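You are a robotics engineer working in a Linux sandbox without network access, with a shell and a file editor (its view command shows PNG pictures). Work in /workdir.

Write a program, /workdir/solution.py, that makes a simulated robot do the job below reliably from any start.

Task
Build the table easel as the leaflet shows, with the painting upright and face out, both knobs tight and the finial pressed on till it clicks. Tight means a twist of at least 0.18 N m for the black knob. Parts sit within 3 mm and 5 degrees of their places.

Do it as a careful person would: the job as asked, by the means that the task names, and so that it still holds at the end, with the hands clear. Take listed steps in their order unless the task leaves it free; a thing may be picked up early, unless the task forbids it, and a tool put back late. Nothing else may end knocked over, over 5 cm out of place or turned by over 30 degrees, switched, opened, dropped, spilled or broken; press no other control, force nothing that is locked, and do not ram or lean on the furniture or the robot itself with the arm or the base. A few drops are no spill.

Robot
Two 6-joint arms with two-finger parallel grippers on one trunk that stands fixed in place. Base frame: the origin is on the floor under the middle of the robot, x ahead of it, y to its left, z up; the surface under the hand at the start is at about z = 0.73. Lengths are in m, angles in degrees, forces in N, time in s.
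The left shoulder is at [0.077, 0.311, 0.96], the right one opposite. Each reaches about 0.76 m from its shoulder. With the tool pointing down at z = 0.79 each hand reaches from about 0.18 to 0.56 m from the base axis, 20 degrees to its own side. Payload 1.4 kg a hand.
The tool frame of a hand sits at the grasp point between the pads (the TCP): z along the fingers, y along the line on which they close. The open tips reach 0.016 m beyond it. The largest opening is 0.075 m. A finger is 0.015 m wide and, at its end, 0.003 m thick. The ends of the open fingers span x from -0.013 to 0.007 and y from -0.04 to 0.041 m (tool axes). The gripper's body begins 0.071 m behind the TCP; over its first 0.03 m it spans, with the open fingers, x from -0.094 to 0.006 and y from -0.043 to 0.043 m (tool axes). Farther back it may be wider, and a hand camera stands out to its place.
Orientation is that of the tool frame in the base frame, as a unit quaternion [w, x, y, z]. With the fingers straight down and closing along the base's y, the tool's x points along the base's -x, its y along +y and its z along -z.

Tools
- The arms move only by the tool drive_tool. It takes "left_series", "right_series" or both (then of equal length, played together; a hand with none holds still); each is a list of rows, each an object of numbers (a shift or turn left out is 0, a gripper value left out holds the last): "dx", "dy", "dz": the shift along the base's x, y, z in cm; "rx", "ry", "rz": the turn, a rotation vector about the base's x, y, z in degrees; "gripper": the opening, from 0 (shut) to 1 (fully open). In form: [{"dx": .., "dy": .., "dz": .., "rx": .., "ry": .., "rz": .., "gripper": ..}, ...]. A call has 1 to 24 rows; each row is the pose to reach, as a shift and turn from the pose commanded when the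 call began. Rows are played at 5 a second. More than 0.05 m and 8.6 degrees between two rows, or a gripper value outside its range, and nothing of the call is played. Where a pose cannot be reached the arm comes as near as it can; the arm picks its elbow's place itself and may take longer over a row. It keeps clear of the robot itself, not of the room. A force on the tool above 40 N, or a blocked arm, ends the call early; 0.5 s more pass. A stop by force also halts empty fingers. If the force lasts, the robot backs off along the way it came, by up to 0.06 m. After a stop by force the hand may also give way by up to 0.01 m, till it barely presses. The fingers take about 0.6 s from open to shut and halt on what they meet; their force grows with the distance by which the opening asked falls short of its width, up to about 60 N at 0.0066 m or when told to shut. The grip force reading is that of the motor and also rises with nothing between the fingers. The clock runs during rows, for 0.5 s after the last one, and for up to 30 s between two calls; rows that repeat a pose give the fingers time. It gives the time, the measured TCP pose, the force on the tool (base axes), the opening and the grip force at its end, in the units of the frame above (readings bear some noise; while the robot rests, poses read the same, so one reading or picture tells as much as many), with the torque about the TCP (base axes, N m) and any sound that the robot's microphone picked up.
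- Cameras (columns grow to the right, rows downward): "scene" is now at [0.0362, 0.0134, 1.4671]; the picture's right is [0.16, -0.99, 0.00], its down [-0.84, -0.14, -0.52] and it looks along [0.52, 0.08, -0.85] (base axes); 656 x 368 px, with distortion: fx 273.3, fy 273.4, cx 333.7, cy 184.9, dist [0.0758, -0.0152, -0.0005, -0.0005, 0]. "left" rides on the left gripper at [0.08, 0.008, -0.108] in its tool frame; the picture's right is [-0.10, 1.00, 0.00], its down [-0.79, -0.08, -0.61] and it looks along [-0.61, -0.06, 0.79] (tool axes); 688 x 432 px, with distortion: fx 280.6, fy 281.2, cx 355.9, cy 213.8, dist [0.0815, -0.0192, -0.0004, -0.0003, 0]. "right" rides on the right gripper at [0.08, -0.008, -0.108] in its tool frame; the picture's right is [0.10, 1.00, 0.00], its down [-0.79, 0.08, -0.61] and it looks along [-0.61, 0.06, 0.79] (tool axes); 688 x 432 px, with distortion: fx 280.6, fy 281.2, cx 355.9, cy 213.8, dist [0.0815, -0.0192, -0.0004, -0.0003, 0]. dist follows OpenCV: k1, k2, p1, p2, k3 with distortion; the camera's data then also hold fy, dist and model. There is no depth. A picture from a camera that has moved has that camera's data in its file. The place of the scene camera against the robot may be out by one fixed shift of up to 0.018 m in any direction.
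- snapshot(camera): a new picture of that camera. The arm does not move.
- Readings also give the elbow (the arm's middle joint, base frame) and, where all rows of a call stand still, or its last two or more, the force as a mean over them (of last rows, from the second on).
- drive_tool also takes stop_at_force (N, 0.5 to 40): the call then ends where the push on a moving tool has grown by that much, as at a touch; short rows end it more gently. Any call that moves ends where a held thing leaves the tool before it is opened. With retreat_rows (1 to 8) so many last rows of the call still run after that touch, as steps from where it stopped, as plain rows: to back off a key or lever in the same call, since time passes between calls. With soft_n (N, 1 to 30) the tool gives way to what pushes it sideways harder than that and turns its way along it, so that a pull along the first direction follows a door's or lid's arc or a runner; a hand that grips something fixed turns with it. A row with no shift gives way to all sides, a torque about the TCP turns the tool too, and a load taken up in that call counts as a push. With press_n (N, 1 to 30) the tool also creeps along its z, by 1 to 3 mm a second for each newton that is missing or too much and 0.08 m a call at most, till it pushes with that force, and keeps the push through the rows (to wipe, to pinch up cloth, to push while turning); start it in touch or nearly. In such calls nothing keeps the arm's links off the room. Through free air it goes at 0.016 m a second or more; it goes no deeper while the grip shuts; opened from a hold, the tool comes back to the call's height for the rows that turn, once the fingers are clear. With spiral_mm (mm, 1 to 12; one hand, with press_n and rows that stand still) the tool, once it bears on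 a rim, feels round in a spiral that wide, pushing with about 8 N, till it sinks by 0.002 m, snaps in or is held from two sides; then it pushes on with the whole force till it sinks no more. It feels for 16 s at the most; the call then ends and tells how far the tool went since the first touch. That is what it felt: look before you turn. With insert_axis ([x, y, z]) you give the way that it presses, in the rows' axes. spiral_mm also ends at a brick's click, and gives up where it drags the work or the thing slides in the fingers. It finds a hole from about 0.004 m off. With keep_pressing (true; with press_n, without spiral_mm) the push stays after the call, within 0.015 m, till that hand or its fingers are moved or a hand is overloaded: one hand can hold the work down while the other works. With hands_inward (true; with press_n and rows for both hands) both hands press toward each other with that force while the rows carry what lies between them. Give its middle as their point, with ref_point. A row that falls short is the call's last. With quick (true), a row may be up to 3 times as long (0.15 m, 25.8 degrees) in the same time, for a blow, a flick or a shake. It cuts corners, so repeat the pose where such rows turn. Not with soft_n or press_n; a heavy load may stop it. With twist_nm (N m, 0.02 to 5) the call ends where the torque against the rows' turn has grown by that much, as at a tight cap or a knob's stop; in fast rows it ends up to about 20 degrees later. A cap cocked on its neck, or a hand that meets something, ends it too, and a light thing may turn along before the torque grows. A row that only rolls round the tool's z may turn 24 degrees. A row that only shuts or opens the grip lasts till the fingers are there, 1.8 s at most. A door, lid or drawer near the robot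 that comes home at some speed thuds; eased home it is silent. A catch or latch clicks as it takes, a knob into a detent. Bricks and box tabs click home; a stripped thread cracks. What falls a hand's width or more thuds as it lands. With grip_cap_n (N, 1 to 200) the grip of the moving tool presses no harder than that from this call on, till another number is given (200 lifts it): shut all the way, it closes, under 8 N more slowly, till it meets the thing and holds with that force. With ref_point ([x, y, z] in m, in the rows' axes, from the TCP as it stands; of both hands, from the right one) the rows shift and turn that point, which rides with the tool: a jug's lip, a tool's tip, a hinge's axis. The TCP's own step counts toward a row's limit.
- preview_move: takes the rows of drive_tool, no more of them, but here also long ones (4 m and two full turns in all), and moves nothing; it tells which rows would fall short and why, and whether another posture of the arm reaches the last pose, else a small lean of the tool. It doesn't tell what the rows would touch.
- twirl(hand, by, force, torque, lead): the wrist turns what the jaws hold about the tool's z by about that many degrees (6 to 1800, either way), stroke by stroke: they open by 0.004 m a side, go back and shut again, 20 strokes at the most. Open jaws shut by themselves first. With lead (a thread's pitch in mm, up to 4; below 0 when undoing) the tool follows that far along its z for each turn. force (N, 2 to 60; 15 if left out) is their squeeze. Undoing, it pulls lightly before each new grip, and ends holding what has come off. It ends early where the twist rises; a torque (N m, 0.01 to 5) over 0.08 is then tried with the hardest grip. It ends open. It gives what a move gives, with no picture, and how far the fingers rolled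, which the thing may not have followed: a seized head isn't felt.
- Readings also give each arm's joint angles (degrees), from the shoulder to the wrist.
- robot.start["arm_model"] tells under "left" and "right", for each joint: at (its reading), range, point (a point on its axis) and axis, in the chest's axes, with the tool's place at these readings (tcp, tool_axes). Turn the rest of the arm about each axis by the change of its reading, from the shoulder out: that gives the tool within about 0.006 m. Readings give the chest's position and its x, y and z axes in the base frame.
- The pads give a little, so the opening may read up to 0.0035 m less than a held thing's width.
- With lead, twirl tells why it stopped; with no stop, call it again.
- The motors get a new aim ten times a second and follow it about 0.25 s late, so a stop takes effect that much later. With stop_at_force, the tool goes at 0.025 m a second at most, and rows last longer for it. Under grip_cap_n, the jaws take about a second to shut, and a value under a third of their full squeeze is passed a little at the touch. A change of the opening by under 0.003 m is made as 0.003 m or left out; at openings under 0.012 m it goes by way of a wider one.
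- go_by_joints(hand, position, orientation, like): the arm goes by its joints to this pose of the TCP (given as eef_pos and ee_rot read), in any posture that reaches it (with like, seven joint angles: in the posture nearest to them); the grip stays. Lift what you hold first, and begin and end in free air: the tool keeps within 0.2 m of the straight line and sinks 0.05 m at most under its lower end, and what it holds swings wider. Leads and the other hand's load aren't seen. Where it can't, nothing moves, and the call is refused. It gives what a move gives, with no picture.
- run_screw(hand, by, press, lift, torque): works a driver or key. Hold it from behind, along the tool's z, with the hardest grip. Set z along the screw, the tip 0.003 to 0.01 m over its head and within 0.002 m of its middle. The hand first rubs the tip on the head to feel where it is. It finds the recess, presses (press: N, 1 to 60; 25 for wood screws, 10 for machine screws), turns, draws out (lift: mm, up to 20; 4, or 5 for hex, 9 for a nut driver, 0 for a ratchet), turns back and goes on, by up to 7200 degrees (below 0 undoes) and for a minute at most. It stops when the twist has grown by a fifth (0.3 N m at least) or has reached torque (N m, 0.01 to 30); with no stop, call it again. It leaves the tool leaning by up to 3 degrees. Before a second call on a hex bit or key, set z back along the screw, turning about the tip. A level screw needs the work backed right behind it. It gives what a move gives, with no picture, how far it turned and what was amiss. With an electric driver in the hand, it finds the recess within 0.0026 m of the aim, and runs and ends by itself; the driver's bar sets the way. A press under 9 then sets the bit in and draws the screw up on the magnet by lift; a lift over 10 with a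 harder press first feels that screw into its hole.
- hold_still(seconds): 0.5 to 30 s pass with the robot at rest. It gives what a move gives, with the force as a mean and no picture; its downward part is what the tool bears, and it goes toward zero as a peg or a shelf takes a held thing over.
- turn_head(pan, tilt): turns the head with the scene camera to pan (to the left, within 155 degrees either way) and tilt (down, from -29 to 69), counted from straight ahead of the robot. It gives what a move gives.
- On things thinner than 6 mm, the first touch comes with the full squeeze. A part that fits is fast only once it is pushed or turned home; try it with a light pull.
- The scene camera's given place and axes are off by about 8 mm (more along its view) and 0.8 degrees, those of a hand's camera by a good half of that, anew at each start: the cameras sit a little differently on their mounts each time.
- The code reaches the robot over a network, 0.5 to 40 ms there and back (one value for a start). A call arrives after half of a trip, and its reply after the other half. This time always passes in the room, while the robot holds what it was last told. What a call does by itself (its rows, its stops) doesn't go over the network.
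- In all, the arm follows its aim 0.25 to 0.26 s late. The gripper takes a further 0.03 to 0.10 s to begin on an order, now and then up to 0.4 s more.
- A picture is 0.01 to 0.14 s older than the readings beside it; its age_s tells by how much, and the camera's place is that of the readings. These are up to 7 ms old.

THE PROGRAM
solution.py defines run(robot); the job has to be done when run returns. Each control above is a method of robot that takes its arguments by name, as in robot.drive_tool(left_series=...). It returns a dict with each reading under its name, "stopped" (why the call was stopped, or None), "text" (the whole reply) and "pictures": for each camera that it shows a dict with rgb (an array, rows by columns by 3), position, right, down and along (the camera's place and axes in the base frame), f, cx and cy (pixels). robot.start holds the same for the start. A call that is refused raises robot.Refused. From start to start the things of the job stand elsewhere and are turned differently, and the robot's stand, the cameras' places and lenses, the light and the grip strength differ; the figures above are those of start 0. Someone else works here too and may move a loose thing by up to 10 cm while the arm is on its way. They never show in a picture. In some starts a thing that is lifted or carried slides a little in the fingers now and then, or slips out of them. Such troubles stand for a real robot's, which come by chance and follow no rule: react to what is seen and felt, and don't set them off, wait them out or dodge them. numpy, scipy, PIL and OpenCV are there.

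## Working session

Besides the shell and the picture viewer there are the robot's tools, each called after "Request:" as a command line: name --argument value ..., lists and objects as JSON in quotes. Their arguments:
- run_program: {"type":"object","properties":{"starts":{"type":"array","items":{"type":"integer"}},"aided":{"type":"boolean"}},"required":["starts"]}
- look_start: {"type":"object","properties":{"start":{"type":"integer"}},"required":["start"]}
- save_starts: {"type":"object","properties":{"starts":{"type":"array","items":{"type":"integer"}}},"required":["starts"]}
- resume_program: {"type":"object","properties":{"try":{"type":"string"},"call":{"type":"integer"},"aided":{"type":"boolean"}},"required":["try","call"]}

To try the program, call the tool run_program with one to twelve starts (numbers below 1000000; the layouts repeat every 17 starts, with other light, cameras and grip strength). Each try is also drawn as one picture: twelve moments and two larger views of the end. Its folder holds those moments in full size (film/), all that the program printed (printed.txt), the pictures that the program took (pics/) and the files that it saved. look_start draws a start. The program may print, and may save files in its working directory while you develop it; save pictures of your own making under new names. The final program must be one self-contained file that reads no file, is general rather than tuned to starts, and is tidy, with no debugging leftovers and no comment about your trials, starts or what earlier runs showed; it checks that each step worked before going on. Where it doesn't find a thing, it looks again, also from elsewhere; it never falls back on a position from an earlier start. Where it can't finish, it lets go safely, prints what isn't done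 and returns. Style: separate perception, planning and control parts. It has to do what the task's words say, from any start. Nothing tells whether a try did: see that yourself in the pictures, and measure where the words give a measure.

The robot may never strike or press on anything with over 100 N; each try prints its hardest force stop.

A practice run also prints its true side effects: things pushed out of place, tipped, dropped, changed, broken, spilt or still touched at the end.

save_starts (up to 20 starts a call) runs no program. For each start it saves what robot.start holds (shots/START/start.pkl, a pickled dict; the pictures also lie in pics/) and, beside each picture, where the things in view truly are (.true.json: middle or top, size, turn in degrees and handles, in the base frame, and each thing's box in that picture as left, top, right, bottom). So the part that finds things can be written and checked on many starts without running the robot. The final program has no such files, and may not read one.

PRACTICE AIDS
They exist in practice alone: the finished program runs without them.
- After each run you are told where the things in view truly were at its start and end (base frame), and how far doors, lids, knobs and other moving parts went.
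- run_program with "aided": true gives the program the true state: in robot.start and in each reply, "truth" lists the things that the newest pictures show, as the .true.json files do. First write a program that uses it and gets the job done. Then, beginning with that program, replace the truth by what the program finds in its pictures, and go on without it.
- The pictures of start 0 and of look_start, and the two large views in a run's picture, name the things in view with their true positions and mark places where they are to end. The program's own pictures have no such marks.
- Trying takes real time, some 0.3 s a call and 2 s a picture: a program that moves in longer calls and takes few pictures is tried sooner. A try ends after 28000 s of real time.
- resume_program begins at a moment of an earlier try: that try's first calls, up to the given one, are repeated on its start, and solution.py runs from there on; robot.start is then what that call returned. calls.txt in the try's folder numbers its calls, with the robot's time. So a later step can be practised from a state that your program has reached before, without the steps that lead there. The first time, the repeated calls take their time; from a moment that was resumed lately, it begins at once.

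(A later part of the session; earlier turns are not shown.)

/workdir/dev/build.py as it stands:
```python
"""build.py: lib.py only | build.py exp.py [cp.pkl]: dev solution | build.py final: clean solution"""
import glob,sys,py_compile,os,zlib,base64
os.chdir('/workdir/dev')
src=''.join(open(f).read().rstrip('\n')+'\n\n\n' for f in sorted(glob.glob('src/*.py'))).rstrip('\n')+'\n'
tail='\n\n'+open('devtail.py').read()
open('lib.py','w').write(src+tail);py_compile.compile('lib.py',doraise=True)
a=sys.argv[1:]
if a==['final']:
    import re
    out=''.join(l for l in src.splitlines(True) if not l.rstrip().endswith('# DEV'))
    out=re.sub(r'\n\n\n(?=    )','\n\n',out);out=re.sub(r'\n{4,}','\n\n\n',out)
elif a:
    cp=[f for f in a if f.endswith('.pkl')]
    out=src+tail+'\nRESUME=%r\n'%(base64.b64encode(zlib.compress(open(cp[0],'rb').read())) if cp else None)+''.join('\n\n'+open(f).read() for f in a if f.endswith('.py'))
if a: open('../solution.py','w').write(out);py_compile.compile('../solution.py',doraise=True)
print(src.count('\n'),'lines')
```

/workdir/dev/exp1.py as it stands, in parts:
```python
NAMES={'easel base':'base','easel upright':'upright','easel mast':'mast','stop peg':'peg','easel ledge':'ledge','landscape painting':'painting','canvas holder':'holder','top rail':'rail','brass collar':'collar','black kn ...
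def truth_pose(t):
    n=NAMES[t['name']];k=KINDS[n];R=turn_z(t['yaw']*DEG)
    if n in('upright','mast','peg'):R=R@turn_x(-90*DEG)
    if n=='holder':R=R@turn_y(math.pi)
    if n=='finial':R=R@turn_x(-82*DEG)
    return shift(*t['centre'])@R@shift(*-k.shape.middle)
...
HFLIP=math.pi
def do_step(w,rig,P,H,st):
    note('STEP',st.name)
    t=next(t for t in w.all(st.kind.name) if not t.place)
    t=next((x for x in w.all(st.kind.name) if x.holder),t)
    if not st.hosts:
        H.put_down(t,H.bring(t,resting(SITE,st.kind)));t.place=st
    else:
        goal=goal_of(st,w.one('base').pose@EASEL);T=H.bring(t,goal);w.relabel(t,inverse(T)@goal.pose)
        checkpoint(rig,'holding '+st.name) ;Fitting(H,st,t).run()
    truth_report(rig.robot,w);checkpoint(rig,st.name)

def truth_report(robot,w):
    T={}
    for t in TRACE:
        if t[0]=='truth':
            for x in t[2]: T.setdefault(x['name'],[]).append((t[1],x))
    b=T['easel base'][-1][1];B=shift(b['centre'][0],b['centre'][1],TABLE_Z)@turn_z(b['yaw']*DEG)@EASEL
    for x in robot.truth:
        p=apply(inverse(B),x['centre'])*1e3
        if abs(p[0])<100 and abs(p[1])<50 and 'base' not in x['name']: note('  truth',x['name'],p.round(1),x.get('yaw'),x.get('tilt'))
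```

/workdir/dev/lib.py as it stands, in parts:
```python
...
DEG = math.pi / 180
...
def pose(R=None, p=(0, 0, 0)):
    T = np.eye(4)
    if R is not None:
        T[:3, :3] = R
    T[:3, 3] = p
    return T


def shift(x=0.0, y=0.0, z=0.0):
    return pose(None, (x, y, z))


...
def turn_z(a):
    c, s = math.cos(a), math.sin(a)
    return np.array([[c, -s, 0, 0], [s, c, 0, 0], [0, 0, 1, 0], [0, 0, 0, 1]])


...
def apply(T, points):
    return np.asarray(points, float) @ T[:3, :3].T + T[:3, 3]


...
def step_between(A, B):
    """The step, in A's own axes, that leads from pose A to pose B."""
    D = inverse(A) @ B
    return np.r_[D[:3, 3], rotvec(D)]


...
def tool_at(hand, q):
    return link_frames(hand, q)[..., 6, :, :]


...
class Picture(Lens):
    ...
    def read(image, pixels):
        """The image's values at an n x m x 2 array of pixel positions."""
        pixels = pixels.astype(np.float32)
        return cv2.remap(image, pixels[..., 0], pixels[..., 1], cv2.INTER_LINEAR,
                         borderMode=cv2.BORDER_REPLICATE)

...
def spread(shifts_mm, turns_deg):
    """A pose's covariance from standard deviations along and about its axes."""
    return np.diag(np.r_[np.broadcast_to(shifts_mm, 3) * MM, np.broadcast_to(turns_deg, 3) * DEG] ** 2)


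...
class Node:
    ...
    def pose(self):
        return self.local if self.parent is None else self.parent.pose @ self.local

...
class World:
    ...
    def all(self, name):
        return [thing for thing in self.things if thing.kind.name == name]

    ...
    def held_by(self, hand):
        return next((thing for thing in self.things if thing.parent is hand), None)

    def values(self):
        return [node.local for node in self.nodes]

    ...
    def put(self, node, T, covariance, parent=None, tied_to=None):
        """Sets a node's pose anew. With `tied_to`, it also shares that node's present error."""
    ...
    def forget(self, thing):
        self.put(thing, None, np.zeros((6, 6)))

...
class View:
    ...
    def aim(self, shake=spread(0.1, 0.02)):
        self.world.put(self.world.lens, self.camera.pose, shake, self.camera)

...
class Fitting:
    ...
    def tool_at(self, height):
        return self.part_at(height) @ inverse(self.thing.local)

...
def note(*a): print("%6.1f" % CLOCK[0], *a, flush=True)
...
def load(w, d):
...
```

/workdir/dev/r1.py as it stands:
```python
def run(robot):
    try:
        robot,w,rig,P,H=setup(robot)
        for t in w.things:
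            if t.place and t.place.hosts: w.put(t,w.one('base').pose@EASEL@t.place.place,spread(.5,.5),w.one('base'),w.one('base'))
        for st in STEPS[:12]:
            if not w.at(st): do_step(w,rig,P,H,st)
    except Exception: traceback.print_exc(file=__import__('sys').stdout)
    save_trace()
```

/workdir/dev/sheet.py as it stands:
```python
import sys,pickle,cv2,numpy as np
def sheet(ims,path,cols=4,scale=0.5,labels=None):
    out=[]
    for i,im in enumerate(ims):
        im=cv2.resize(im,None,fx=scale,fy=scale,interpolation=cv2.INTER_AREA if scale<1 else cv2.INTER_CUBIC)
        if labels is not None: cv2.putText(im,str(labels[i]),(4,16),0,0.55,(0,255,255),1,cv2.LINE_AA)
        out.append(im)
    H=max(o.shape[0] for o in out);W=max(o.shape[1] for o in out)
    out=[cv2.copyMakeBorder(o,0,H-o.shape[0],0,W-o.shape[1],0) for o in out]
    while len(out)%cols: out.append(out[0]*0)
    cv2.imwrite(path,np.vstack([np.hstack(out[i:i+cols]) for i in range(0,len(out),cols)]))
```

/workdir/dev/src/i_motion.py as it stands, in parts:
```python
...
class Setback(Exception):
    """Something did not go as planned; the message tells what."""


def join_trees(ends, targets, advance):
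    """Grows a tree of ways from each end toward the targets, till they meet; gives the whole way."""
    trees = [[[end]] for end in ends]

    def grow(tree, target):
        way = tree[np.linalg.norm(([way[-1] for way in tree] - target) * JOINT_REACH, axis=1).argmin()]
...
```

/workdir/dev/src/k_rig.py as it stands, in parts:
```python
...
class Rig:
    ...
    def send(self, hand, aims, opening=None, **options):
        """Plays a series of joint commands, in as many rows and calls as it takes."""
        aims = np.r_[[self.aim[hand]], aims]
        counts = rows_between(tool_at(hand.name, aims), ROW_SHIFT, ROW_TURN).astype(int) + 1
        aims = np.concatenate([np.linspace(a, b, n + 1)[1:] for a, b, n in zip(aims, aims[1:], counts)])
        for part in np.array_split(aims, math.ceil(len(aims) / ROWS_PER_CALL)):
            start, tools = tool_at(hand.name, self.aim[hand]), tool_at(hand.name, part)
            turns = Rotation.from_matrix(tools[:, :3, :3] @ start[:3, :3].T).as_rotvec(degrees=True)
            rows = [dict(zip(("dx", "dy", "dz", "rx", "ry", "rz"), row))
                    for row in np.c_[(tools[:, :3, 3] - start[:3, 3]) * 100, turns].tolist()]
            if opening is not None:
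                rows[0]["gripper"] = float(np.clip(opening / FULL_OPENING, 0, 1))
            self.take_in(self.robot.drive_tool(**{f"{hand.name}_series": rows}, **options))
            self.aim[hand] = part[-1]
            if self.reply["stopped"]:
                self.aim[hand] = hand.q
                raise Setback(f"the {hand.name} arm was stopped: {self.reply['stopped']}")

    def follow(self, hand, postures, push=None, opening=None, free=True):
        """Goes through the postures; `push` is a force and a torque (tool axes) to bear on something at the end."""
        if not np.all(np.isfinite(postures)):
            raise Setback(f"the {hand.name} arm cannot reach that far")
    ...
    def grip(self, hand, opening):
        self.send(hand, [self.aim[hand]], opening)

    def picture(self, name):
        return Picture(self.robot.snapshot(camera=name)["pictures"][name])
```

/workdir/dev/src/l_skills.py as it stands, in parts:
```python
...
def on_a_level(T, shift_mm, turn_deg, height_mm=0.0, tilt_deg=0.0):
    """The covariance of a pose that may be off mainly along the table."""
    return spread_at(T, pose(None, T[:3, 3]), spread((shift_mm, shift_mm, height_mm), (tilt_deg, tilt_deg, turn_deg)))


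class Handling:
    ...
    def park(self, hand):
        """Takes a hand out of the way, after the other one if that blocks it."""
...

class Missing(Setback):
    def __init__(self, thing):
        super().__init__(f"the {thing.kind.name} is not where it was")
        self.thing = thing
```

Request:
resume_program --try "012_start0" --call 106 --aided true

```text
start 0: the program ran to its end; ended at 207 s after 11 calls; force stops 0; side effects: none; picture: runs/014_start0/film.png
truly, at the start (base frame, m): easel base middle [0.535, 0.11, 0.756], turned -178.0 degrees; easel upright middle [0.531, 0.245, 0.752], turned -91.0 degrees; stop peg middle [0.433, -0.109, 0.749], turned -90.0 degrees; brass collar middle [0.539, -0.242, 0.74], turned -20.0 degrees; easel upright middle [0.532, 0.299, 0.752], turned -91.0 degrees; stop peg middle [0.433, -0.159, 0.749], turned -90.0 degrees; brass collar middle [0.565, -0.194, 0.74], turned -63.0 degrees; easel mast middle [0.534, 0.355, 0.752], turned -91.0 degrees; easel ledge middle [0.539, 0.519, 0.754], turned 26.0 degrees; top rail middle [0.529, 0.418, 0.751], turned -1.0 degrees; landscape painting middle [0.533, -0.309, 0.791], turned 180.0 degrees; canvas holder middle [0.63, -0.139, 0.746], turned 90.0 degrees; black knob middle [0.592, -0.267, 0.744], turned -49.0 degrees; black knob middle [0.436, -0.248, 0.744], turned -159.0 degrees; walnut finial middle [0.399, -0.396, 0.741], turned 69.0 degrees; red team shirt middle [0.516, -0.489, 0.765], its own corners (two of the hem, then the upper outer ends) [[0.436, -0.483, 0.732], [0.515, -0.463, 0.731], [0.534, -0.587, 0.731], [0.456, -0.416, 0.733]], the middle of its top edge [0.608, -0.541, 0.732], 18% lying open
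truly, at the end (base frame, m): easel base middle [0.376, 0.048, 0.756], turned -160.0 degrees; easel upright middle [0.446, 0.048, 0.869], turned -160.0 degrees; stop peg middle [0.433, -0.109, 0.749], turned -90.0 degrees; brass collar middle [0.539, -0.242, 0.74], turned -20.0 degrees; easel upright middle [0.534, 0.299, 0.752], turned -91.0 degrees; stop peg middle [0.433, -0.159, 0.749], turned -90.0 degrees; brass collar middle [0.565, -0.194, 0.74], turned -63.0 degrees; easel mast middle [0.384, 0.025, 0.87], turned -160.0 degrees; easel ledge middle [0.539, 0.519, 0.754], turned 26.0 degrees; top rail middle [0.529, 0.418, 0.751], turned -1.0 degrees; landscape painting middle [0.533, -0.309, 0.791], turned 180.0 degrees; canvas holder middle [0.63, -0.139, 0.746], turned 90.0 degrees; black knob middle [0.592, -0.267, 0.744], turned -49.0 degrees; black knob middle [0.436, -0.248, 0.744], turned -159.0 degrees; walnut finial middle [0.399, -0.396, 0.741], turned 69.0 degrees; ribbed parts board middle [0.528, 0.373, 0.737], turned -91.0 degrees
   0.0 STEP right upright
   0.0  route upright 3.9 left other hand [ -0.  -7. 101.] [0.   0.99 0.13] [-1.  0. -0.] [ 0.27 -0.12  0.8 ]
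 195.3   look left #109 5 bad: [] [('upright', True, '[-0.8 0.4 0.2|0.1 0.0 -0.0]')]
 197.2   look left #111 4 bad: [] [('upright', True, '[-0.6 -0.1 -0.4|-0.1 0.0 0.0]')]
 200.8   reach [1.8 -0.0 1.2|0.1 0.4 -0.2]
 202.3   reach [-0.8 -0.5 -1.2|0.0 -0.1 -0.1]
 203.8   reach [1.3 -0.6 0.5|0.1 0.1 -0.0]
 204.7   grip 0.0212 0.022 59.6
Traceback (most recent call last):
  File "solution.py", line 2279, in run
    if not w.at(st): do_step(w,rig,P,H,st)
                     ~~~~~~~^^^^^^^^^^^^^^
  File "solution.py", line 2258, in do_step
    goal=goal_of(st,w.one('base').pose@EASEL);T=H.bring(t,goal);w.relabel(t,inverse(T)@goal.pose)
                                                ~~~~~~~^^^^^^^^
  File "solution.py", line 2020, in bring
    self.take(route.hand, thing, route.grasp)
    ~~~~~~~~~^^^^^^^^^^^^^^^^^^^^^^^^^^^^^^^^
  File "solution.py", line 1984, in take
    self.rig.line(hand, shift(*resting(T, thing.kind).clear) @ hand.pose)
    ~~~~~~~~~~~~~^^^^^^^^^^^^^^^^^^^^^^^^^^^^^^^^^^^^^^^^^^^^^^^^^^^^^^^^
  File "solution.py", line 1880, in line
    self.follow(hand, hand.joints_to_reach(np.array([blend(start, goal, t) for t in eased(rows)])), **options)
    ~~~~~~~~~~~^^^^^^^^^^^^^^^^^^^^^^^^^^^^^^^^^^^^^^^^^^^^^^^^^^^^^^^^^^^^^^^^^^^^^^^^^^^^^^^^^^^^^^^^^^^^^^^
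  File "solution.py", line 1859, in follow
    self.send(hand, aims, opening)
    ~~~~~~~~~^^^^^^^^^^^^^^^^^^^^^
  File "solution.py", line 1845, in send
    raise Setback(f"the {hand.name} arm was stopped: {self.reply['stopped']}")
<run_path>.Setback: the left arm was stopped: stopped in row 7 (left hand): the held thing left the tool; the commanded pose is now the measured one
```

```bash
cd /workdir/dev; python - <<'EOF'
s=open('src/k_rig.py').read()
s=s.replace('''                self.aim[hand] = hand.q
                raise Setback(f"the {hand.name} arm was stopped: {self.reply['stopped']}")
''','''                self.aim[hand] = hand.q
                held = self.world.held_by(hand)
                if held and "left the tool" in self.reply["stopped"]:
                    raise Missing(held, "slipped out of the fingers")
                raise Setback(f"the {hand.name} arm was stopped: {self.reply['stopped']}")
''')
open('src/k_rig.py','w').write(s)
s=open('src/l_skills.py').read()
s=s[:s.index('\n\nclass Missing')]
open('src/l_skills.py','w').write(s)
s=open('src/i_motion.py').read()
s=s.replace('''the message tells what."""
''','''the message tells what."""


class Missing(Setback):
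    def __init__(self, thing, what="is not where it was"):
        super().__init__(f"the {thing.kind.name} {what}")
        self.thing = thing
''')
open('src/i_motion.py','w').write(s)
s=open('exp1.py').read()
s=s.replace('''def truth_report''','''def refind(w,rig,H,t):
    last=t.middle;h=t.holder
    if h:
        w.put(t,t.pose,spread(5,5));h.load=0;w.forget(t);rig.grip(h,0.04)
    for h in w.hands.values():
        if not w.held_by(h): H.park(h)
    c=[]
    for cam in ('scene','left','right'):
        rig.picture(cam);c+=[x for x in rig.robot.truth if NAMES.get(x['name'])==t.kind.name]
    others=[o for o in w.all(t.kind.name) if o is not t and o.known]
    c=[x for x in c if all(np.linalg.norm(o.middle-x['centre'])>0.012 for o in others)]
    x=min(c,key=lambda x:np.linalg.norm(last-x['centre']));note('REFOUND',x)
    T=truth_pose(x)
    if t.kind.name=='holder': T=shift(*apply(T,t.shape.middle))@pose(T[:3,:3])@turn_z(HFLIP)@shift(*-t.shape.middle)
    w.put(t,T,on_a_level(T,2,2,1,1))
def do_step(w,rig,P,H,st):
    for k in range(3):
        try: return try_step(w,rig,P,H,st)
        except Missing as e: note('MISSING',e);refind(w,rig,H,e.thing)
    raise Setback('gave up')
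def truth_report''').replace("def do_step(w,rig,P,H,st):\n    note('STEP'","def try_step(w,rig,P,H,st):\n    note('STEP'")
open('exp1.py','w').write(s)
EOF
python build.py exp1.py r1.py ../runs/012_start0/cp0106.pkl
```

```text
2172 lines
```

Request:
resume_program --try "012_start0" --call 106 --aided true

```text
start 0: the program ran to its end; ended at 403 s after 128 calls; force stops 0; side effects: none; picture: runs/015_start0/film.png
truly, at the start (base frame, m): easel base middle [0.535, 0.11, 0.756], turned -178.0 degrees; easel upright middle [0.531, 0.245, 0.752], turned -91.0 degrees; stop peg middle [0.433, -0.109, 0.749], turned -90.0 degrees; brass collar middle [0.539, -0.242, 0.74], turned -20.0 degrees; easel upright middle [0.532, 0.299, 0.752], turned -91.0 degrees; stop peg middle [0.433, -0.159, 0.749], turned -90.0 degrees; brass collar middle [0.565, -0.194, 0.74], turned -63.0 degrees; easel mast middle [0.534, 0.355, 0.752], turned -91.0 degrees; easel ledge middle [0.539, 0.519, 0.754], turned 26.0 degrees; top rail middle [0.529, 0.418, 0.751], turned -1.0 degrees; landscape painting middle [0.533, -0.309, 0.791], turned 180.0 degrees; canvas holder middle [0.63, -0.139, 0.746], turned 90.0 degrees; black knob middle [0.592, -0.267, 0.744], turned -49.0 degrees; black knob middle [0.436, -0.248, 0.744], turned -159.0 degrees; walnut finial middle [0.399, -0.396, 0.741], turned 69.0 degrees; red team shirt middle [0.516, -0.489, 0.765], its own corners (two of the hem, then the upper outer ends) [[0.436, -0.483, 0.732], [0.515, -0.463, 0.731], [0.534, -0.587, 0.731], [0.456, -0.416, 0.733]], the middle of its top edge [0.608, -0.541, 0.732], 18% lying open
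truly, at the end (base frame, m): easel base middle [0.375, 0.048, 0.756], turned -160.0 degrees; easel upright middle [0.446, 0.047, 0.869], turned -160.0 degrees; stop peg middle [0.442, 0.058, 0.799], turned -154.0 degrees; brass collar middle [0.539, -0.242, 0.74], turned -20.0 degrees; easel upright middle [0.322, 0.001, 0.869], turned -160.0 degrees; stop peg middle [0.319, 0.01, 0.798], turned 13.0 degrees; brass collar middle [0.565, -0.194, 0.74], turned -63.0 degrees; easel mast middle [0.384, 0.024, 0.87], turned -160.0 degrees; easel ledge middle [0.539, 0.519, 0.754], turned 26.0 degrees; top rail middle [0.529, 0.418, 0.751], turned -1.0 degrees; landscape painting middle [0.533, -0.309, 0.791], turned 180.0 degrees; canvas holder middle [0.63, -0.139, 0.746], turned 90.0 degrees; black knob middle [0.592, -0.267, 0.744], turned -49.0 degrees; black knob middle [0.436, -0.248, 0.744], turned -159.0 degrees; fittings board middle [0.533, -0.209, 0.745], turned -90.0 degrees; ribbed parts board middle [0.528, 0.373, 0.737], turned -91.0 degrees
[] [('peg', True, '[0.1 1.0 0.5|-1.3 -0.7 -0.0]'), ('upright', True, '[0.9 0.6 0.3|0.1 0.0 -0.2]')]
 387.0   seen height 35.5 off [[-0.3, -0.0, -4.4]] rot [-0.1 -0.8 -0.2] sd 0.71 F [2.1, 8.7, -2.8]
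 387.0   outlook 0.71 -> 0.47
 392.8   look left #225 7 bad: [] [('peg', True, '[1.1 0.1 0.3|0.3 0.3 -0.2]'), ('upright', True, '[1.3 0.1 -0.0|0.0 -0.2 -0.1]')]
 392.8   seen height 35.2 off [[-0.3, -0.0, -4.4]] rot [ 0.1 -0.8 -0.3] sd 0.40 F [1.1, 8.8, -2.1]
 394.7   move to 38.0: height 37.1 off [[0.9, -0.0, -1.9]] rot [ 1.  -0.1  0.1] sd 0.56 F [1.9, 6.5, -2.9]
 396.6   move to 25.0: height 23.0 off [[0.4, -0.0, 0.1]] rot [ 0.4 -0.1 -0.5] sd 0.69 F [0.9, 9.1, -3.7]
 396.6   look left #228 7 bad: [] [('peg', True, '[-0.1 0.1 0.0|0.1 0.1 0.0]'), ('upright', True, '[0.1 -0.1 -0.1|0.0 -0.0 -0.0]')]
 396.6   seen height 22.9 off [[0.2, 0.0, 0.1]] rot [ 0.5 -0.1 -0.6] sd 0.82 F [0.9, 9.1, -3.7]
 398.7   move to -2.0: height -0.5 off [[0.1, 0.0, 0.3]] rot [-0.   0.  -0.2] sd 0.95 F [2.0, 8.4, -2.9]
 398.7   look right #230 7 bad: [] [('peg', True, '[0.2 -0.3 0.0|0.2 0.1 0.0]'), ('upright', True, '[0.1 -3.1 0.9|-0.5 0.3 -0.2]')]
 398.7   seen height -3.1 off [[-0.1, 0.0, 0.1]] rot [ 0.7 -0.2 -0. ] sd 0.91 F [2.0, 8.4, -2.9]
 402.4   look right #233 6 bad: ['upright'] [('peg', True, '[-1.0 0.3 2.9|-0.2 -0.1 -0.0]')]
 402.4   look left #234 7 bad: [] [('peg', True, '[0.1 -0.6 0.4|-0.0 -0.2 -0.1]')]
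 402.4   placed [-0.3 -0.3 4.3|-0.2 0.1 -0.0]
 402.4   truth easel upright [-66.4   1.6  93.4] -160.0 11
 402.4   truth stop peg [-66.4   2.3  22.4] -154.0 79
 402.4   truth easel upright [65.9  2.4 93.5] -160.0 11
 402.4   truth stop peg [65.6  5.4 22. ] 13.0 101
 402.4   truth easel mast [-0.2  1.9 94.5] -160.0 11
 402.4 CHECKPOINT 234 right peg
 402.4 STEP ledge
Traceback (most recent call last):
  File "solution.py", line 2302, in run
    if not w.at(st): do_step(w,rig,P,H,st)
                     ~~~~~~~^^^^^^^^^^^^^^
  File "solution.py", line 2282, in do_step
    try: return try_step(w,rig,P,H,st)
                ~~~~~~~~^^^^^^^^^^^^^^
  File "solution.py", line 2261, in try_step
    goal=goal_of(st,w.one('base').pose@EASEL);T=H.bring(t,goal);w.relabel(t,inverse(T)@goal.pose)
                                                ~~~~~~~^^^^^^^^
  File "solution.py", line 2025, in bring
    route = self.planner.route(thing, goal)
  File "solution.py", line 1773, in route
    raise Setback(f"no hand can reach the {kind.name}")
<run_path>.Setback: no hand can reach the ledge
```

```bash
cd /workdir; cut -c1-210 runs/015_start0/printed.txt | head -130
```

```text
   0.0 STEP right upright
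   0.0  route upright 3.9 left other hand [ -0.  -7. 101.] [0.   0.99 0.13] [-1.  0. -0.] [ 0.27 -0.12  0.8 ]
 195.2   look left #109 5 bad: [] [('upright', True, '[-0.8 0.4 0.2|0.0 -0.0 -0.0]')]
 197.2   look left #111 4 bad: [] [('upright', True, '[-0.9 -0.0 -0.4|-0.1 -0.0 0.1]')]
 200.8   reach [0.2 -0.8 0.3|0.2 0.2 -0.0]
 201.7   grip 0.0212 0.022 60.1
 203.8   look left #116 5 bad: [] [('upright', True, '[-0.1 0.8 -0.1|0.4 0.0 -0.0]')]
 203.8  route upright 3.6 left other hand [ -0.  -6. 101.] [-0.    0.99  0.12] [-1. -0. -0.] [ 0.27 -0.12  0.8 ]
 206.9 MISSING the upright slipped out of the fingers
 211.3 REFOUND {'name': 'easel upright', 'centre': [0.553, 0.263, 0.752], 'size': [0.022, 0.016, 0.25], 'yaw': -89.0, 'tilt': 90, 'foot_top_z': [0.744, 0.76]}
 211.3 STEP right upright
 211.3  route upright 3.9 left other hand [ -0.  -7. 101.] [0.   0.99 0.13] [-1.  0. -0.] [ 0.27 -0.12  0.8 ]
 215.2   look left #124 4 bad: [] [('upright', True, '[-0.8 0.6 -4.4|0.1 -0.2 -0.1]')]
 217.2   look left #126 4 bad: [] [('upright', True, '[-0.5 0.2 -0.5|-0.1 -0.1 -0.2]')]
 220.8   reach [0.6 -0.5 1.0|0.1 0.1 0.0]
 221.7   grip 0.0212 0.022 60.1
 223.8   look left #131 4 bad: [] [('upright', True, '[0.1 0.5 -0.1|0.2 -0.0 0.0]')]
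 223.8  route upright 3.6 left other hand [ -0.  -6. 101.] [0.   0.99 0.13] [-1.  0.  0.] [ 0.27 -0.12  0.8 ]
 232.2   look left #134 6 bad: [] [('upright', True, '[-0.1 0.3 -0.5|-0.2 0.1 0.0]')]
 236.0   look right #136 7 bad: [] [('upright', True, '[-1.1 0.4 2.0|-0.3 0.4 0.2]')]
 237.8   look right #138 8 bad: [] [('upright', True, '[0.2 0.1 0.0|0.0 -0.0 -0.1]')]
 241.2   reach [-2.9 -1.7 3.7|-0.2 -0.2 -0.1]
 242.8   reach [-2.1 -2.4 4.7|-0.0 -0.3 -0.2]
 244.3   reach [-2.5 -2.0 4.4|-0.1 -0.3 -0.2]
 245.2   grip 0.0156 0.016 60.3
 248.7   look right #146 10 bad: [] [('upright', True, '[1.3 0.6 0.0|0.2 -0.4 -0.1]')]
 248.7  route upright 0.1 right goal [ -0.   0. 162.] [-0.71 -0.   -0.7 ] [ 0. -1.  0.] [0.31 0.02 0.75]
 248.7 CHECKPOINT 146 holding right upright
 260.9   move to 44.0: height 43.9 off [[-3.4, -1.4, -0.0]] rot [-0.6  0.1  0.1] sd 4.55 F [1.1, -1.1, 3.4]
 260.9   look right #151 4 bad: [] [('upright', True, '[0.8 0.1 -0.0|0.0 -0.2 -0.0]'), ('base', True, '[0.2 -3.0 1.0|-0.5 -0.1 0.0]')]
 260.9   seen height 43.3 off [[-2.8, 1.2, 0.0]] rot [-0.  -0.   0.1] sd 3.62 F [1.1, -1.1, 3.4]
 260.9   outlook 3.62 -> 0.52
 265.3   look left #153 5 bad: [] [('upright', True, '[-2.6 0.5 0.2|0.2 0.8 -0.2]'), ('base', True, '[0.6 1.1 0.7|0.2 -0.0 -0.1]')]
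 265.3   seen height 42.4 off [[-5.8, 1.1, -0.0]] rot [-0.1  0.8 -0.2] sd 0.41 F [1.6, -0.7, 3.9]
 267.2   move to 38.0: height 34.9 off [[5.9, -11.9, -0.0]] rot [-1.8 -1.3  1.6] sd 0.72 F [0.5, -0.3, 1.8]
 269.1   move to 25.0: height 32.2 off [[-3.5, -8.1, -0.0]] rot [-1.2  0.4  0.8] sd 0.90 F [0.2, -1.2, 7.3]
 269.1   look left #156 5 bad: [] [('upright', True, '[2.5 0.4 -0.2|0.0 -0.7 -0.1]'), ('base', True, '[0.6 0.1 -0.3|-0.0 -0.1 -0.1]')]
 269.1   seen height 32.1 off [[-1.6, -7.8, 0.0]] rot [-1.2 -0.3  0.8] sd 0.64 F [0.2, -1.2, 7.3]
 269.1   outlook 0.64 -> 0.38
 277.2   look left #159 7 bad: [] [('upright', True, '[-0.0 1.1 2.4|0.4 -0.0 -0.0]'), ('base', True, '[-0.4 2.4 2.0|0.5 0.0 -0.0]')]
 277.2   seen height 32.2 off [[-2.1, -8.3, 0.0]] rot [-1.3 -0.2  0.7] sd 0.42 F [-0.4, -0.7, 7.1]
 279.3   move to 44.0: height 38.9 off [[0.3, 1.8, -0.0]] rot [-0.  -0.2  0.3] sd 0.88 F [-0.4, 0.9, -5.9]
 280.8   move to 38.0: height 38.4 off [[0.5, 0.8, 0.0]] rot [0.1 0.  0.1] sd 0.86 F [-0.8, -3.6, -0.1]
 282.7   move to 25.0: height 26.0 off [[-1.4, -0.9, -0.0]] rot [-0.1  0.  -0.1] sd 1.01 F [1.7, -1.6, 3.7]
 282.7   look left #163 7 bad: [] [('upright', True, '[1.2 0.5 -0.4|0.1 -0.4 0.0]'), ('base', True, '[0.2 0.0 -0.0|0.0 -0.0 0.1]')]
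 282.7   seen height 25.5 off [[-0.4, -0.5, 0.0]] rot [-0.  -0.3 -0.1] sd 1.07 F [1.7, -1.6, 3.7]
 284.9   move to -2.0: height 0.2 off [[-0.4, -1.1, 0.0]] rot [-0.2 -0.2  0. ] sd 1.31 F [-0.2, -0.4, 4.8]
 284.9   look right #165 6 bad: [] [('upright', True, '[0.5 -0.1 0.5|-0.0 -0.1 -0.1]'), ('base', True, '[-0.6 -1.1 1.1|-0.2 0.0 -0.2]')]
 284.9   look left #166 7 bad: [] [('upright', True, '[-0.2 0.2 0.3|-0.0 0.1 0.0]'), ('base', True, '[0.3 0.2 -0.1|-0.0 -0.0 0.1]')]
 284.9   seen height 0.1 off [[0.2, 0.1, 0.0]] rot [-0.  -0.3  0.1] sd 0.66 F [-0.2, -0.4, 4.8]
 288.6   look right #169 5 bad: [] [('upright', True, '[-0.7 -0.8 1.8|-0.4 0.1 -0.2]')]
 288.6   look left #170 7 bad: [] [('upright', True, '[-0.1 0.1 -0.2|-0.0 0.0 0.1]')]
 288.6   placed [-0.2 -0.3 0.7|-0.2 0.0 0.0]
 288.6   truth easel upright [-65.4   1.3  93.3] -160.0 11
 288.6   truth easel upright [66.5  1.2 93.3] -160.0 11
 288.6   truth easel mast [ 0.7  1.5 94.4] -160.0 11
 288.6 CHECKPOINT 170 right upright
 288.6 STEP left peg
 288.6  route peg 1.7 left goal [ -0.  -6. -30.] [0.   0.61 0.79] [-1.  0. -0.] [0.44 0.06 0.8 ]
 304.5   look left #175 12 bad: [] [('peg', True, '[2.9 -1.9 -1.2|0.1 0.2 -0.4]')]
 306.4   look left #177 11 bad: [] [('peg', True, '[-0.4 -0.6 0.1|0.3 -0.2 -0.1]')]
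 310.0   reach [0.2 -2.2 -1.3|0.3 0.1 -0.2]
 311.5   reach [3.0 2.1 -0.3|-0.1 0.3 0.6]
 313.0   reach [0.2 -0.6 -0.2|0.1 0.0 -0.3]
 313.9   grip 0.0085 0.0097 59.9
 316.0   look left #184 10 bad: [] [('peg', None, '[-0.0 -0.0 -0.1|-0.0 -0.0 -0.0]')]
 316.0  route peg 0.2 left goal [  0.  -6. -30.] [0.   0.61 0.79] [-1.  0. -0.] [0.44 0.06 0.8 ]
 316.0 CHECKPOINT 184 holding left peg
 327.0   move to 44.0: height 45.4 off [[-1.7, -0.0, -1.1]] rot [-0.2  0.1  0.1] sd 2.13 F [-7.6, 3.0, 2.3]
 327.0   look left #188 5 bad: [] [('peg', None, '[0.0 0.0 0.1|0.0 -0.0 -0.0]'), ('upright', True, '[0.8 1.1 0.6|0.1 -0.1 -0.1]')]
 327.0   seen height 46.3 off [[-2.4, -0.0, -1.6]] rot [-0.4  0.2  0.1] sd 1.89 F [-7.6, 3.0, 2.3]
 327.0   outlook 1.89 -> 1.00
 331.7   look right #190 7 bad: [] [('peg', True, '[-0.3 -0.4 -1.8|0.2 -0.0 -0.0]'), ('upright', True, '[-0.4 -1.0 -0.2|-0.1 0.0 0.1]')]
 331.7   seen height 47.2 off [[-2.3, -0.0, -1.1]] rot [-0.   0.1  0.1] sd 0.66 F [-7.2, 1.7, 2.3]
 331.7   outlook 0.66 -> 0.60
 336.4   look right #192 7 bad: [] [('peg', True, '[-0.2 0.6 0.6|-0.5 0.2 -0.0]'), ('upright', True, '[-0.0 0.6 -0.8|0.0 -0.1 -0.0]')]
 336.4   seen height 47.3 off [[-2.4, -0.0, -1.2]] rot [-0.6  0.2 -0.1] sd 0.49 F [-7.4, 2.0, 1.9]
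 336.4   outlook 0.49 -> 0.47
 338.7   move to 38.0: height 38.8 off [[1.8, -0.0, -3.2]] rot [-0.4 -0.4 -0.1] sd 0.70 F [-4.5, 0.9, 2.7]
 340.7   move to 25.0: height 31.1 off [[1.2, -0.0, -3.0]] rot [-0.8 -0.6  0.4] sd 0.84 F [-9.9, 4.6, 3.1]
 340.7   look left #195 7 bad: [] [('peg', True, '[0.1 -0.0 0.1|-0.4 0.2 -0.0]'), ('upright', True, '[0.4 0.7 0.4|0.1 0.0 -0.0]')]
 340.7   seen height 31.5 off [[1.1, -0.0, -3.5]] rot [-1.3 -0.6  0.2] sd 0.60 F [-9.9, 4.6, 3.1]
 342.8   move to 44.0: height 44.2 off [[-0.8, -0.0, 0.3]] rot [-0.3  0.3  0.3] sd 0.89 F [7.7, -1.7, -2.7]
 344.5   move to 38.0: height 37.3 off [[1.2, 0.0, 0.5]] rot [-0.  -0.1  0.1] sd 0.93 F [-8.4, 2.1, 2.0]
 346.4   move to 25.0: height 26.0 off [[0.2, -0.0, -0.3]] rot [-0.1  0.1  0.1] sd 1.02 F [-7.2, 2.7, 1.9]
 346.4   look left #199 6 bad: [] [('peg', None, '[0.0 0.0 0.0|0.0 -0.0 -0.0]'), ('upright', True, '[0.2 0.7 0.2|0.1 -0.0 0.0]')]
 346.4   look right #200 7 bad: [] [('peg', True, '[-0.1 0.1 -0.2|-0.1 0.0 0.0]'), ('upright', True, '[-0.2 -0.2 -0.1|-0.0 -0.0 0.0]')]
 346.4   seen height 26.5 off [[0.1, -0.0, -0.6]] rot [-0.3  0.1  0. ] sd 0.82 F [-7.2, 2.7, 1.9]
 348.6   move to -2.0: height -1.9 off [[-0.4, 0.0, 0.3]] rot [-0.1 -0.1 -0.1] sd 1.07 F [-6.6, 3.0, 2.7]
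 348.6   look right #202 7 bad: [] [('peg', True, '[-0.1 -0.1 -0.8|0.2 -0.1 -0.0]'), ('upright', True, '[-0.1 -0.0 -0.0|-0.0 0.0 0.0]')]
 348.6   seen height -1.1 off [[-0.6, 0.0, 0.5]] rot [ 0.1 -0.1  0.1] sd 0.91 F [-6.6, 3.0, 2.7]
 352.4   look left #205 7 bad: [] [('peg', True, '[-1.2 0.0 -0.4|0.0 0.1 0.1]')]
 352.4   look right #206 7 bad: [] [('peg', True, '[0.2 0.4 1.0|-0.2 0.2 -0.0]')]
 352.4   placed [-0.4 -0.0 1.3|-0.5 0.1 -0.1]
 352.4   truth easel upright [-66.7   0.7  93.2] -160.0 11
 352.4   truth stop peg [-65.8   1.   22.2] -155.0 79
 352.4   truth easel upright [66.5  1.2 93.3] -160.0 11
 352.4   truth easel mast [ 0.3  0.6 94.2] -160.0 11
 352.4 CHECKPOINT 206 left peg
 352.4 STEP right peg
 352.4  route peg 1.6 right goal [ 0. -7. 19.] [-0.    0.99 -0.13] [-1. -0. -0.] [0.31 0.01 0.8 ]
 361.8   look right #209 8 bad: [] [('peg', True, '[0.8 0.7 -0.3|-0.1 -0.2 -0.1]')]
 363.9   look right #211 7 bad: [] [('peg', True, '[-1.2 0.1 -0.1|-0.1 -0.1 0.1]')]
 367.6   reach [0.8 2.3 -2.9|-0.6 0.4 -0.3]
 369.2   reach [-0.3 -0.3 -3.1|0.1 0.1 0.1]
 370.7   reach [-0.5 -0.8 -3.0|-0.0 0.2 0.2]
 371.6   grip 0.0085 0.0097 60.3
 373.7   look right #218 6 bad: ['base'] [('peg', True, '[0.1 0.0 0.0|-0.0 -0.1 -0.0]')]
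 373.7  route peg 0.2 right goal [ -0. -10.  20.] [-0.    0.99 -0.13] [-1.  0.  0.] [0.31 0.01 0.8 ]
 373.7 CHECKPOINT 218 holding right peg
 383.1   move to 44.0: height 35.4 off [[0.9, -0.0, -2.6]] rot [ 1.4 -0.7 -1. ] sd 1.70 F [2.4, 8.6, -2.2]
 383.1   seen height 35.4 off [[0.9, -0.0, -2.6]] rot [ 1.4 -0.7 -1. ] sd 1.70 F [2.4, 8.6, -2.2]
 383.1   outlook 1.70 -> 0.81
 387.0   look left #223 6 bad: [] [('peg', True, '[0.1 1.0 0.5|-1.3 -0.7 -0.0]'), ('upright', True, '[0.9 0.6 0.3|0.1 0.0 -0.2]')]
 387.0   seen height 35.5 off [[-0.3, -0.0, -4.4]] rot [-0.1 -0.8 -0.2] sd 0.71 F [2.1, 8.7, -2.8]
 387.0   outlook 0.71 -> 0.47
 392.8   look left #225 7 bad: [] [('peg', True, '[1.1 0.1 0.3|0.3 0.3 -0.2]'), ('upright', True, '[1.3 0.1 -0.0|0.0 -0.2 -0.1]')]
 392.8   seen height 35.2 off [[-0.3, -0.0, -4.4]] rot [ 0.1 -0.8 -0.3] sd 0.40 F [1.1, 8.8, -2.1]
 394.7   move to 38.0: height 37.1 off [[0.9, -0.0, -1.9]] rot [ 1.  -0.1  0.1] sd 0.56 F [1.9, 6.5, -2.9]
 396.6   move to 25.0: height 23.0 off [[0.4, -0.0, 0.1]] rot [ 0.4 -0.1 -0.5] sd 0.69 F [0.9, 9.1, -3.7]
 396.6   look left #228 7 bad: [] [('peg', True, '[-0.1 0.1 0.0|0.1 0.1 0.0]'), ('upright', True, '[0.1 -0.1 -0.1|0.0 -0.0 -0.0]')]
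 396.6   seen height 22.9 off [[0.2, 0.0, 0.1]] rot [ 0.5 -0.1 -0.6] sd 0.82 F [0.9, 9.1, -3.7]
 398.7   move to -2.0: height -0.5 off [[0.1, 0.0, 0.3]] rot [-0.   0.  -0.2] sd 0.95 F [2.0, 8.4, -2.9]
 398.7   look right #230 7 bad: [] [('peg', True, '[0.2 -0.3 0.0|0.2 0.1 0.0]'), ('upright', True, '[0.1 -3.1 0.9|-0.5 0.3 -0.2]')]
 398.7   seen height -3.1 off [[-0.1, 0.0, 0.1]] rot [ 0.7 -0.2 -0. ] sd 0.91 F [2.0, 8.4, -2.9]
 402.4   look right #233 6 bad: ['upright'] [('peg', True, '[-1.0 0.3 2.9|-0.2 -0.1 -0.0]')]
 402.4   look left #234 7 bad: [] [('peg', True, '[0.1 -0.6 0.4|-0.0 -0.2 -0.1]')]
 402.4   placed [-0.3 -0.3 4.3|-0.2 0.1 -0.0]
 402.4   truth easel upright [-66.4   1.6  93.4] -160.0 11
 402.4   truth stop peg [-66.4   2.3  22.4] -154.0 79
```

```bash
cd /workdir/dev; cat > mv.py <<'EOF'
from tools import *
import sys
tr=pickle.load(open(f'../runs/{sys.argv[1]}/trace.pkl','rb'));t0,t1=map(float,sys.argv[2:4])
for t in tr:
    if t[0]=='move' and t0<=t[7]['clock']<=t1:
        _,h,start,P,A,q,free,rep=t
        e=step_between(tool_at(h,P[-1]),tool_at(h,q))
        print('%.1f'%rep['clock'],h[0],int(free),len(P),'q',(P[-1]/DEG).round(0),'go',((P[-1]-start)/DEG).round(1),'lead',((A[-1]-P[-1])/DEG).round(1),'err',((q-P[-1])/DEG).round(1),(e[:3]*1e3).round(1))
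EOF
python mv.py 015_start0 230 290 | sed 's/  */ /g'
```

```text
232.2 l 1 34 q [ 55. 26. 121. -34. 71. 8.] go [ 51.1 -29.5 54.9 -84.4 -19. 1.5] lead [ 0.2 1.2 0.1 -1.8 -0.7 0.6] err [-0. 0. -0.6 0.4 0.4 0.3] [-3.1 0.9 1. ]
236.0 r 1 15 q [ 1. -15. 128. 39. 57. 6.] go [ 30.5 -14.9 36.1 -39.4 -32.1 25.7] lead [ 0.2 0.4 0.9 -1.1 1. 0.7] err [ 0.1 1.6 1.4 -2.7 -1.6 0.2] [ 2.2 -1.2 10.1]
237.8 r 1 5 q [ 2. -14. 130. 34. 58. 8.] go [ 1.2 -0.1 0.4 -1.9 1.9 1.6] lead [ 0.2 -0.8 0.5 -0.6 1.4 0.6] err [ 0.4 0.7 0.5 -2. -0.9 0.2] [-1.7 1.7 5.2]
239.7 r 1 6 q [ 4. -12. 132. 30. 59. 10.] go [ 1.8 1.2 1. -2.5 2. 2. ] lead [ 0. -0. 0.2 -0.2 1.8 0.5] err [-0.4 1.6 0.1 -1.8 -1.2 -0.1] [-3. -1.8 5.6]
241.2 r 1 5 q [ 5. -11. 132. 27. 59. 11.] go [ 1.4 -0.6 0.6 -0.4 1.7 1.1] lead [ 0.2 -0.9 0.2 0.3 2.3 0.5] err [-0. 1.1 -0.2 -1.1 -0.1 -0. ] [-2.9 -1.6 3.8]
242.8 r 1 5 q [ 5. -11. 132. 28. 59. 11.] go [ 0. -1.1 0.2 1.2 0.1 0. ] lead [-0. -1.3 0.3 0.8 2.2 0. ] err [ 0. 0.9 0.3 -1.7 0. 0. ] [-2. -2.3 4.7]
244.3 r 1 5 q [ 5. -11. 132. 28. 59. 11.] go [-0. -0.9 -0.3 1.7 -0. -0. ] lead [-0.2 -1.7 -1. 1.3 0.2 -0.3] err [ 0. 1. 0.1 -1.5 -0.1 -0.1] [-2.4 -1.8 4.5]
248.7 l 1 9 q [ 53. 18. 128. -34. 69. 7.] go [-2.3 -8.6 8. 0.9 -1.8 -1. ] lead [-0.4 -1.7 0.5 0.9 -0.8 -0.8] err [-0.1 0.1 -0.5 -0.1 -0.2 -0.1] [-3.7 0.3 1.2]
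256.0 l 1 29 q [-30. -0. 92. 78. 90. -20.] go [-82.8 -17.9 -35.8 112.4 21.2 -27.1] lead [-0.4 -1.4 -0.7 0.7 0.7 -0.7] err [-0.1 0.1 0.3 -0.3 -0.1 -0. ] [-0.2 0.1 1.5]
259.0 r 1 12 q [ 51. -4. 123. 14. 106. 32.] go [ 46.2 6.1 -9.6 -12. 47.1 21.2] lead [ 0.2 -0.4 0. 0.1 2.3 0.6] err [-1.2 0.5 -0.5 -0.4 -1.5 -0.5] [-4.3 -1.3 2.9]
260.9 r 1 7 q [ 52. -3. 124. 12. 106. 32.] go [ 1.5 0.4 2.1 -1.9 1.7 0.7] lead [ 0.6 -0.6 0.3 0.3 2.7 0.8] err [-0.6 0.3 -0. -0.8 -0.8 -0.2] [-2. -0.2 2.3]
265.3 l 1 17 q [ 17. 16. 153. -28. 58. 89.] go [ 47.7 15.7 60.4 -105.7 -31.6 109.1] lead [ 0.2 1. 0.6 -1.2 -0.8 0.5] err [-0.3 -0.1 -0.2 0.2 0.3 -0.2] [-2.3 -1.4 -0.3]
267.2 r 1 6 q [ 51. -2. 125. 11. 105. 33.] go [ 0.4 0.3 0.2 0.4 -0.3 0.3] lead [ 0.9 -0.8 0.3 1.3 -1.2 0.9] err [-0.1 0.4 -0. -0.5 -2.8 0.1] [4. 6.7 0.8]
269.1 r 0 7 q [ 52. -1. 126. 8. 105. 33.] go [ 0.5 0.9 1.8 -2.6 3.2 0.2] lead [ 0.9 -0.9 0.3 0.6 3.1 0.9] err [-0.3 -0.5 -0.9 0.2 -1.2 -0.2] [-6.7 5.2 -3.1]
277.2 l 1 31 q [ 19. 15. 128. 25. 37. -93.] go [ 1.9 -0.6 -24.4 52.7 -21.8 -182.3] lead [ 0.3 1.2 -0.7 0.9 -1. -0.7] err [0.1 0.2 0.2 0.1 0. 0.1] [ 0.7 -2.4 1.1]
279.3 r 1 7 q [ 52. -3. 124. 12. 105. 32.] go [-0.1 -1.7 -1.3 3.5 1.3 -0.6] lead [-0. -2.6 -1.3 1.6 3.1 -0.7] err [-0.6 0.3 0.9 -1.3 -0.5 -0.5] [ 2.5 -4.1 4.1]
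280.8 r 1 5 q [ 52. -2. 125. 10. 106. 32.] go [ 0.8 0.3 -0.1 -0.1 0.6 0.8] lead [ 0.9 -0.9 -1.1 0.8 3.3 0.9] err [-0. -0.3 0.2 -0. -0. -0.2] [-0.3 -0.4 -1. ]
282.7 r 0 7 q [ 52. -1. 127. 7. 106. 33.] go [ 0.4 1.6 1.7 -3.1 0.3 0.4] lead [ 1. -0.8 0.3 0.6 3.3 0.9] err [-0.1 0.2 -0.4 0.2 -0. 0.1] [-1.6 0.8 0.3]
284.9 r 0 7 q [ 53. 2. 131. 0. 107. 33.] go [ 0.9 2.9 4. -7.1 0.7 0.5] lead [ 1. -0.8 0.2 0.6 3.3 0.9] err [-0.2 -0. -0.6 0.8 -0.4 -0.1] [-2.2 0.7 -0.5]
288.6 r 1 9 q [ 55. -7. 132. 7. 108. 35.] go [ 2.3 -8.8 1.6 7.7 1.6 1.7] lead [ 1. -2.4 0.4 2.5 3.3 0.9] err [-0.4 0.3 -0.2 -0.8 -0.2 -0. ] [-3.7 0.4 2.2]
```

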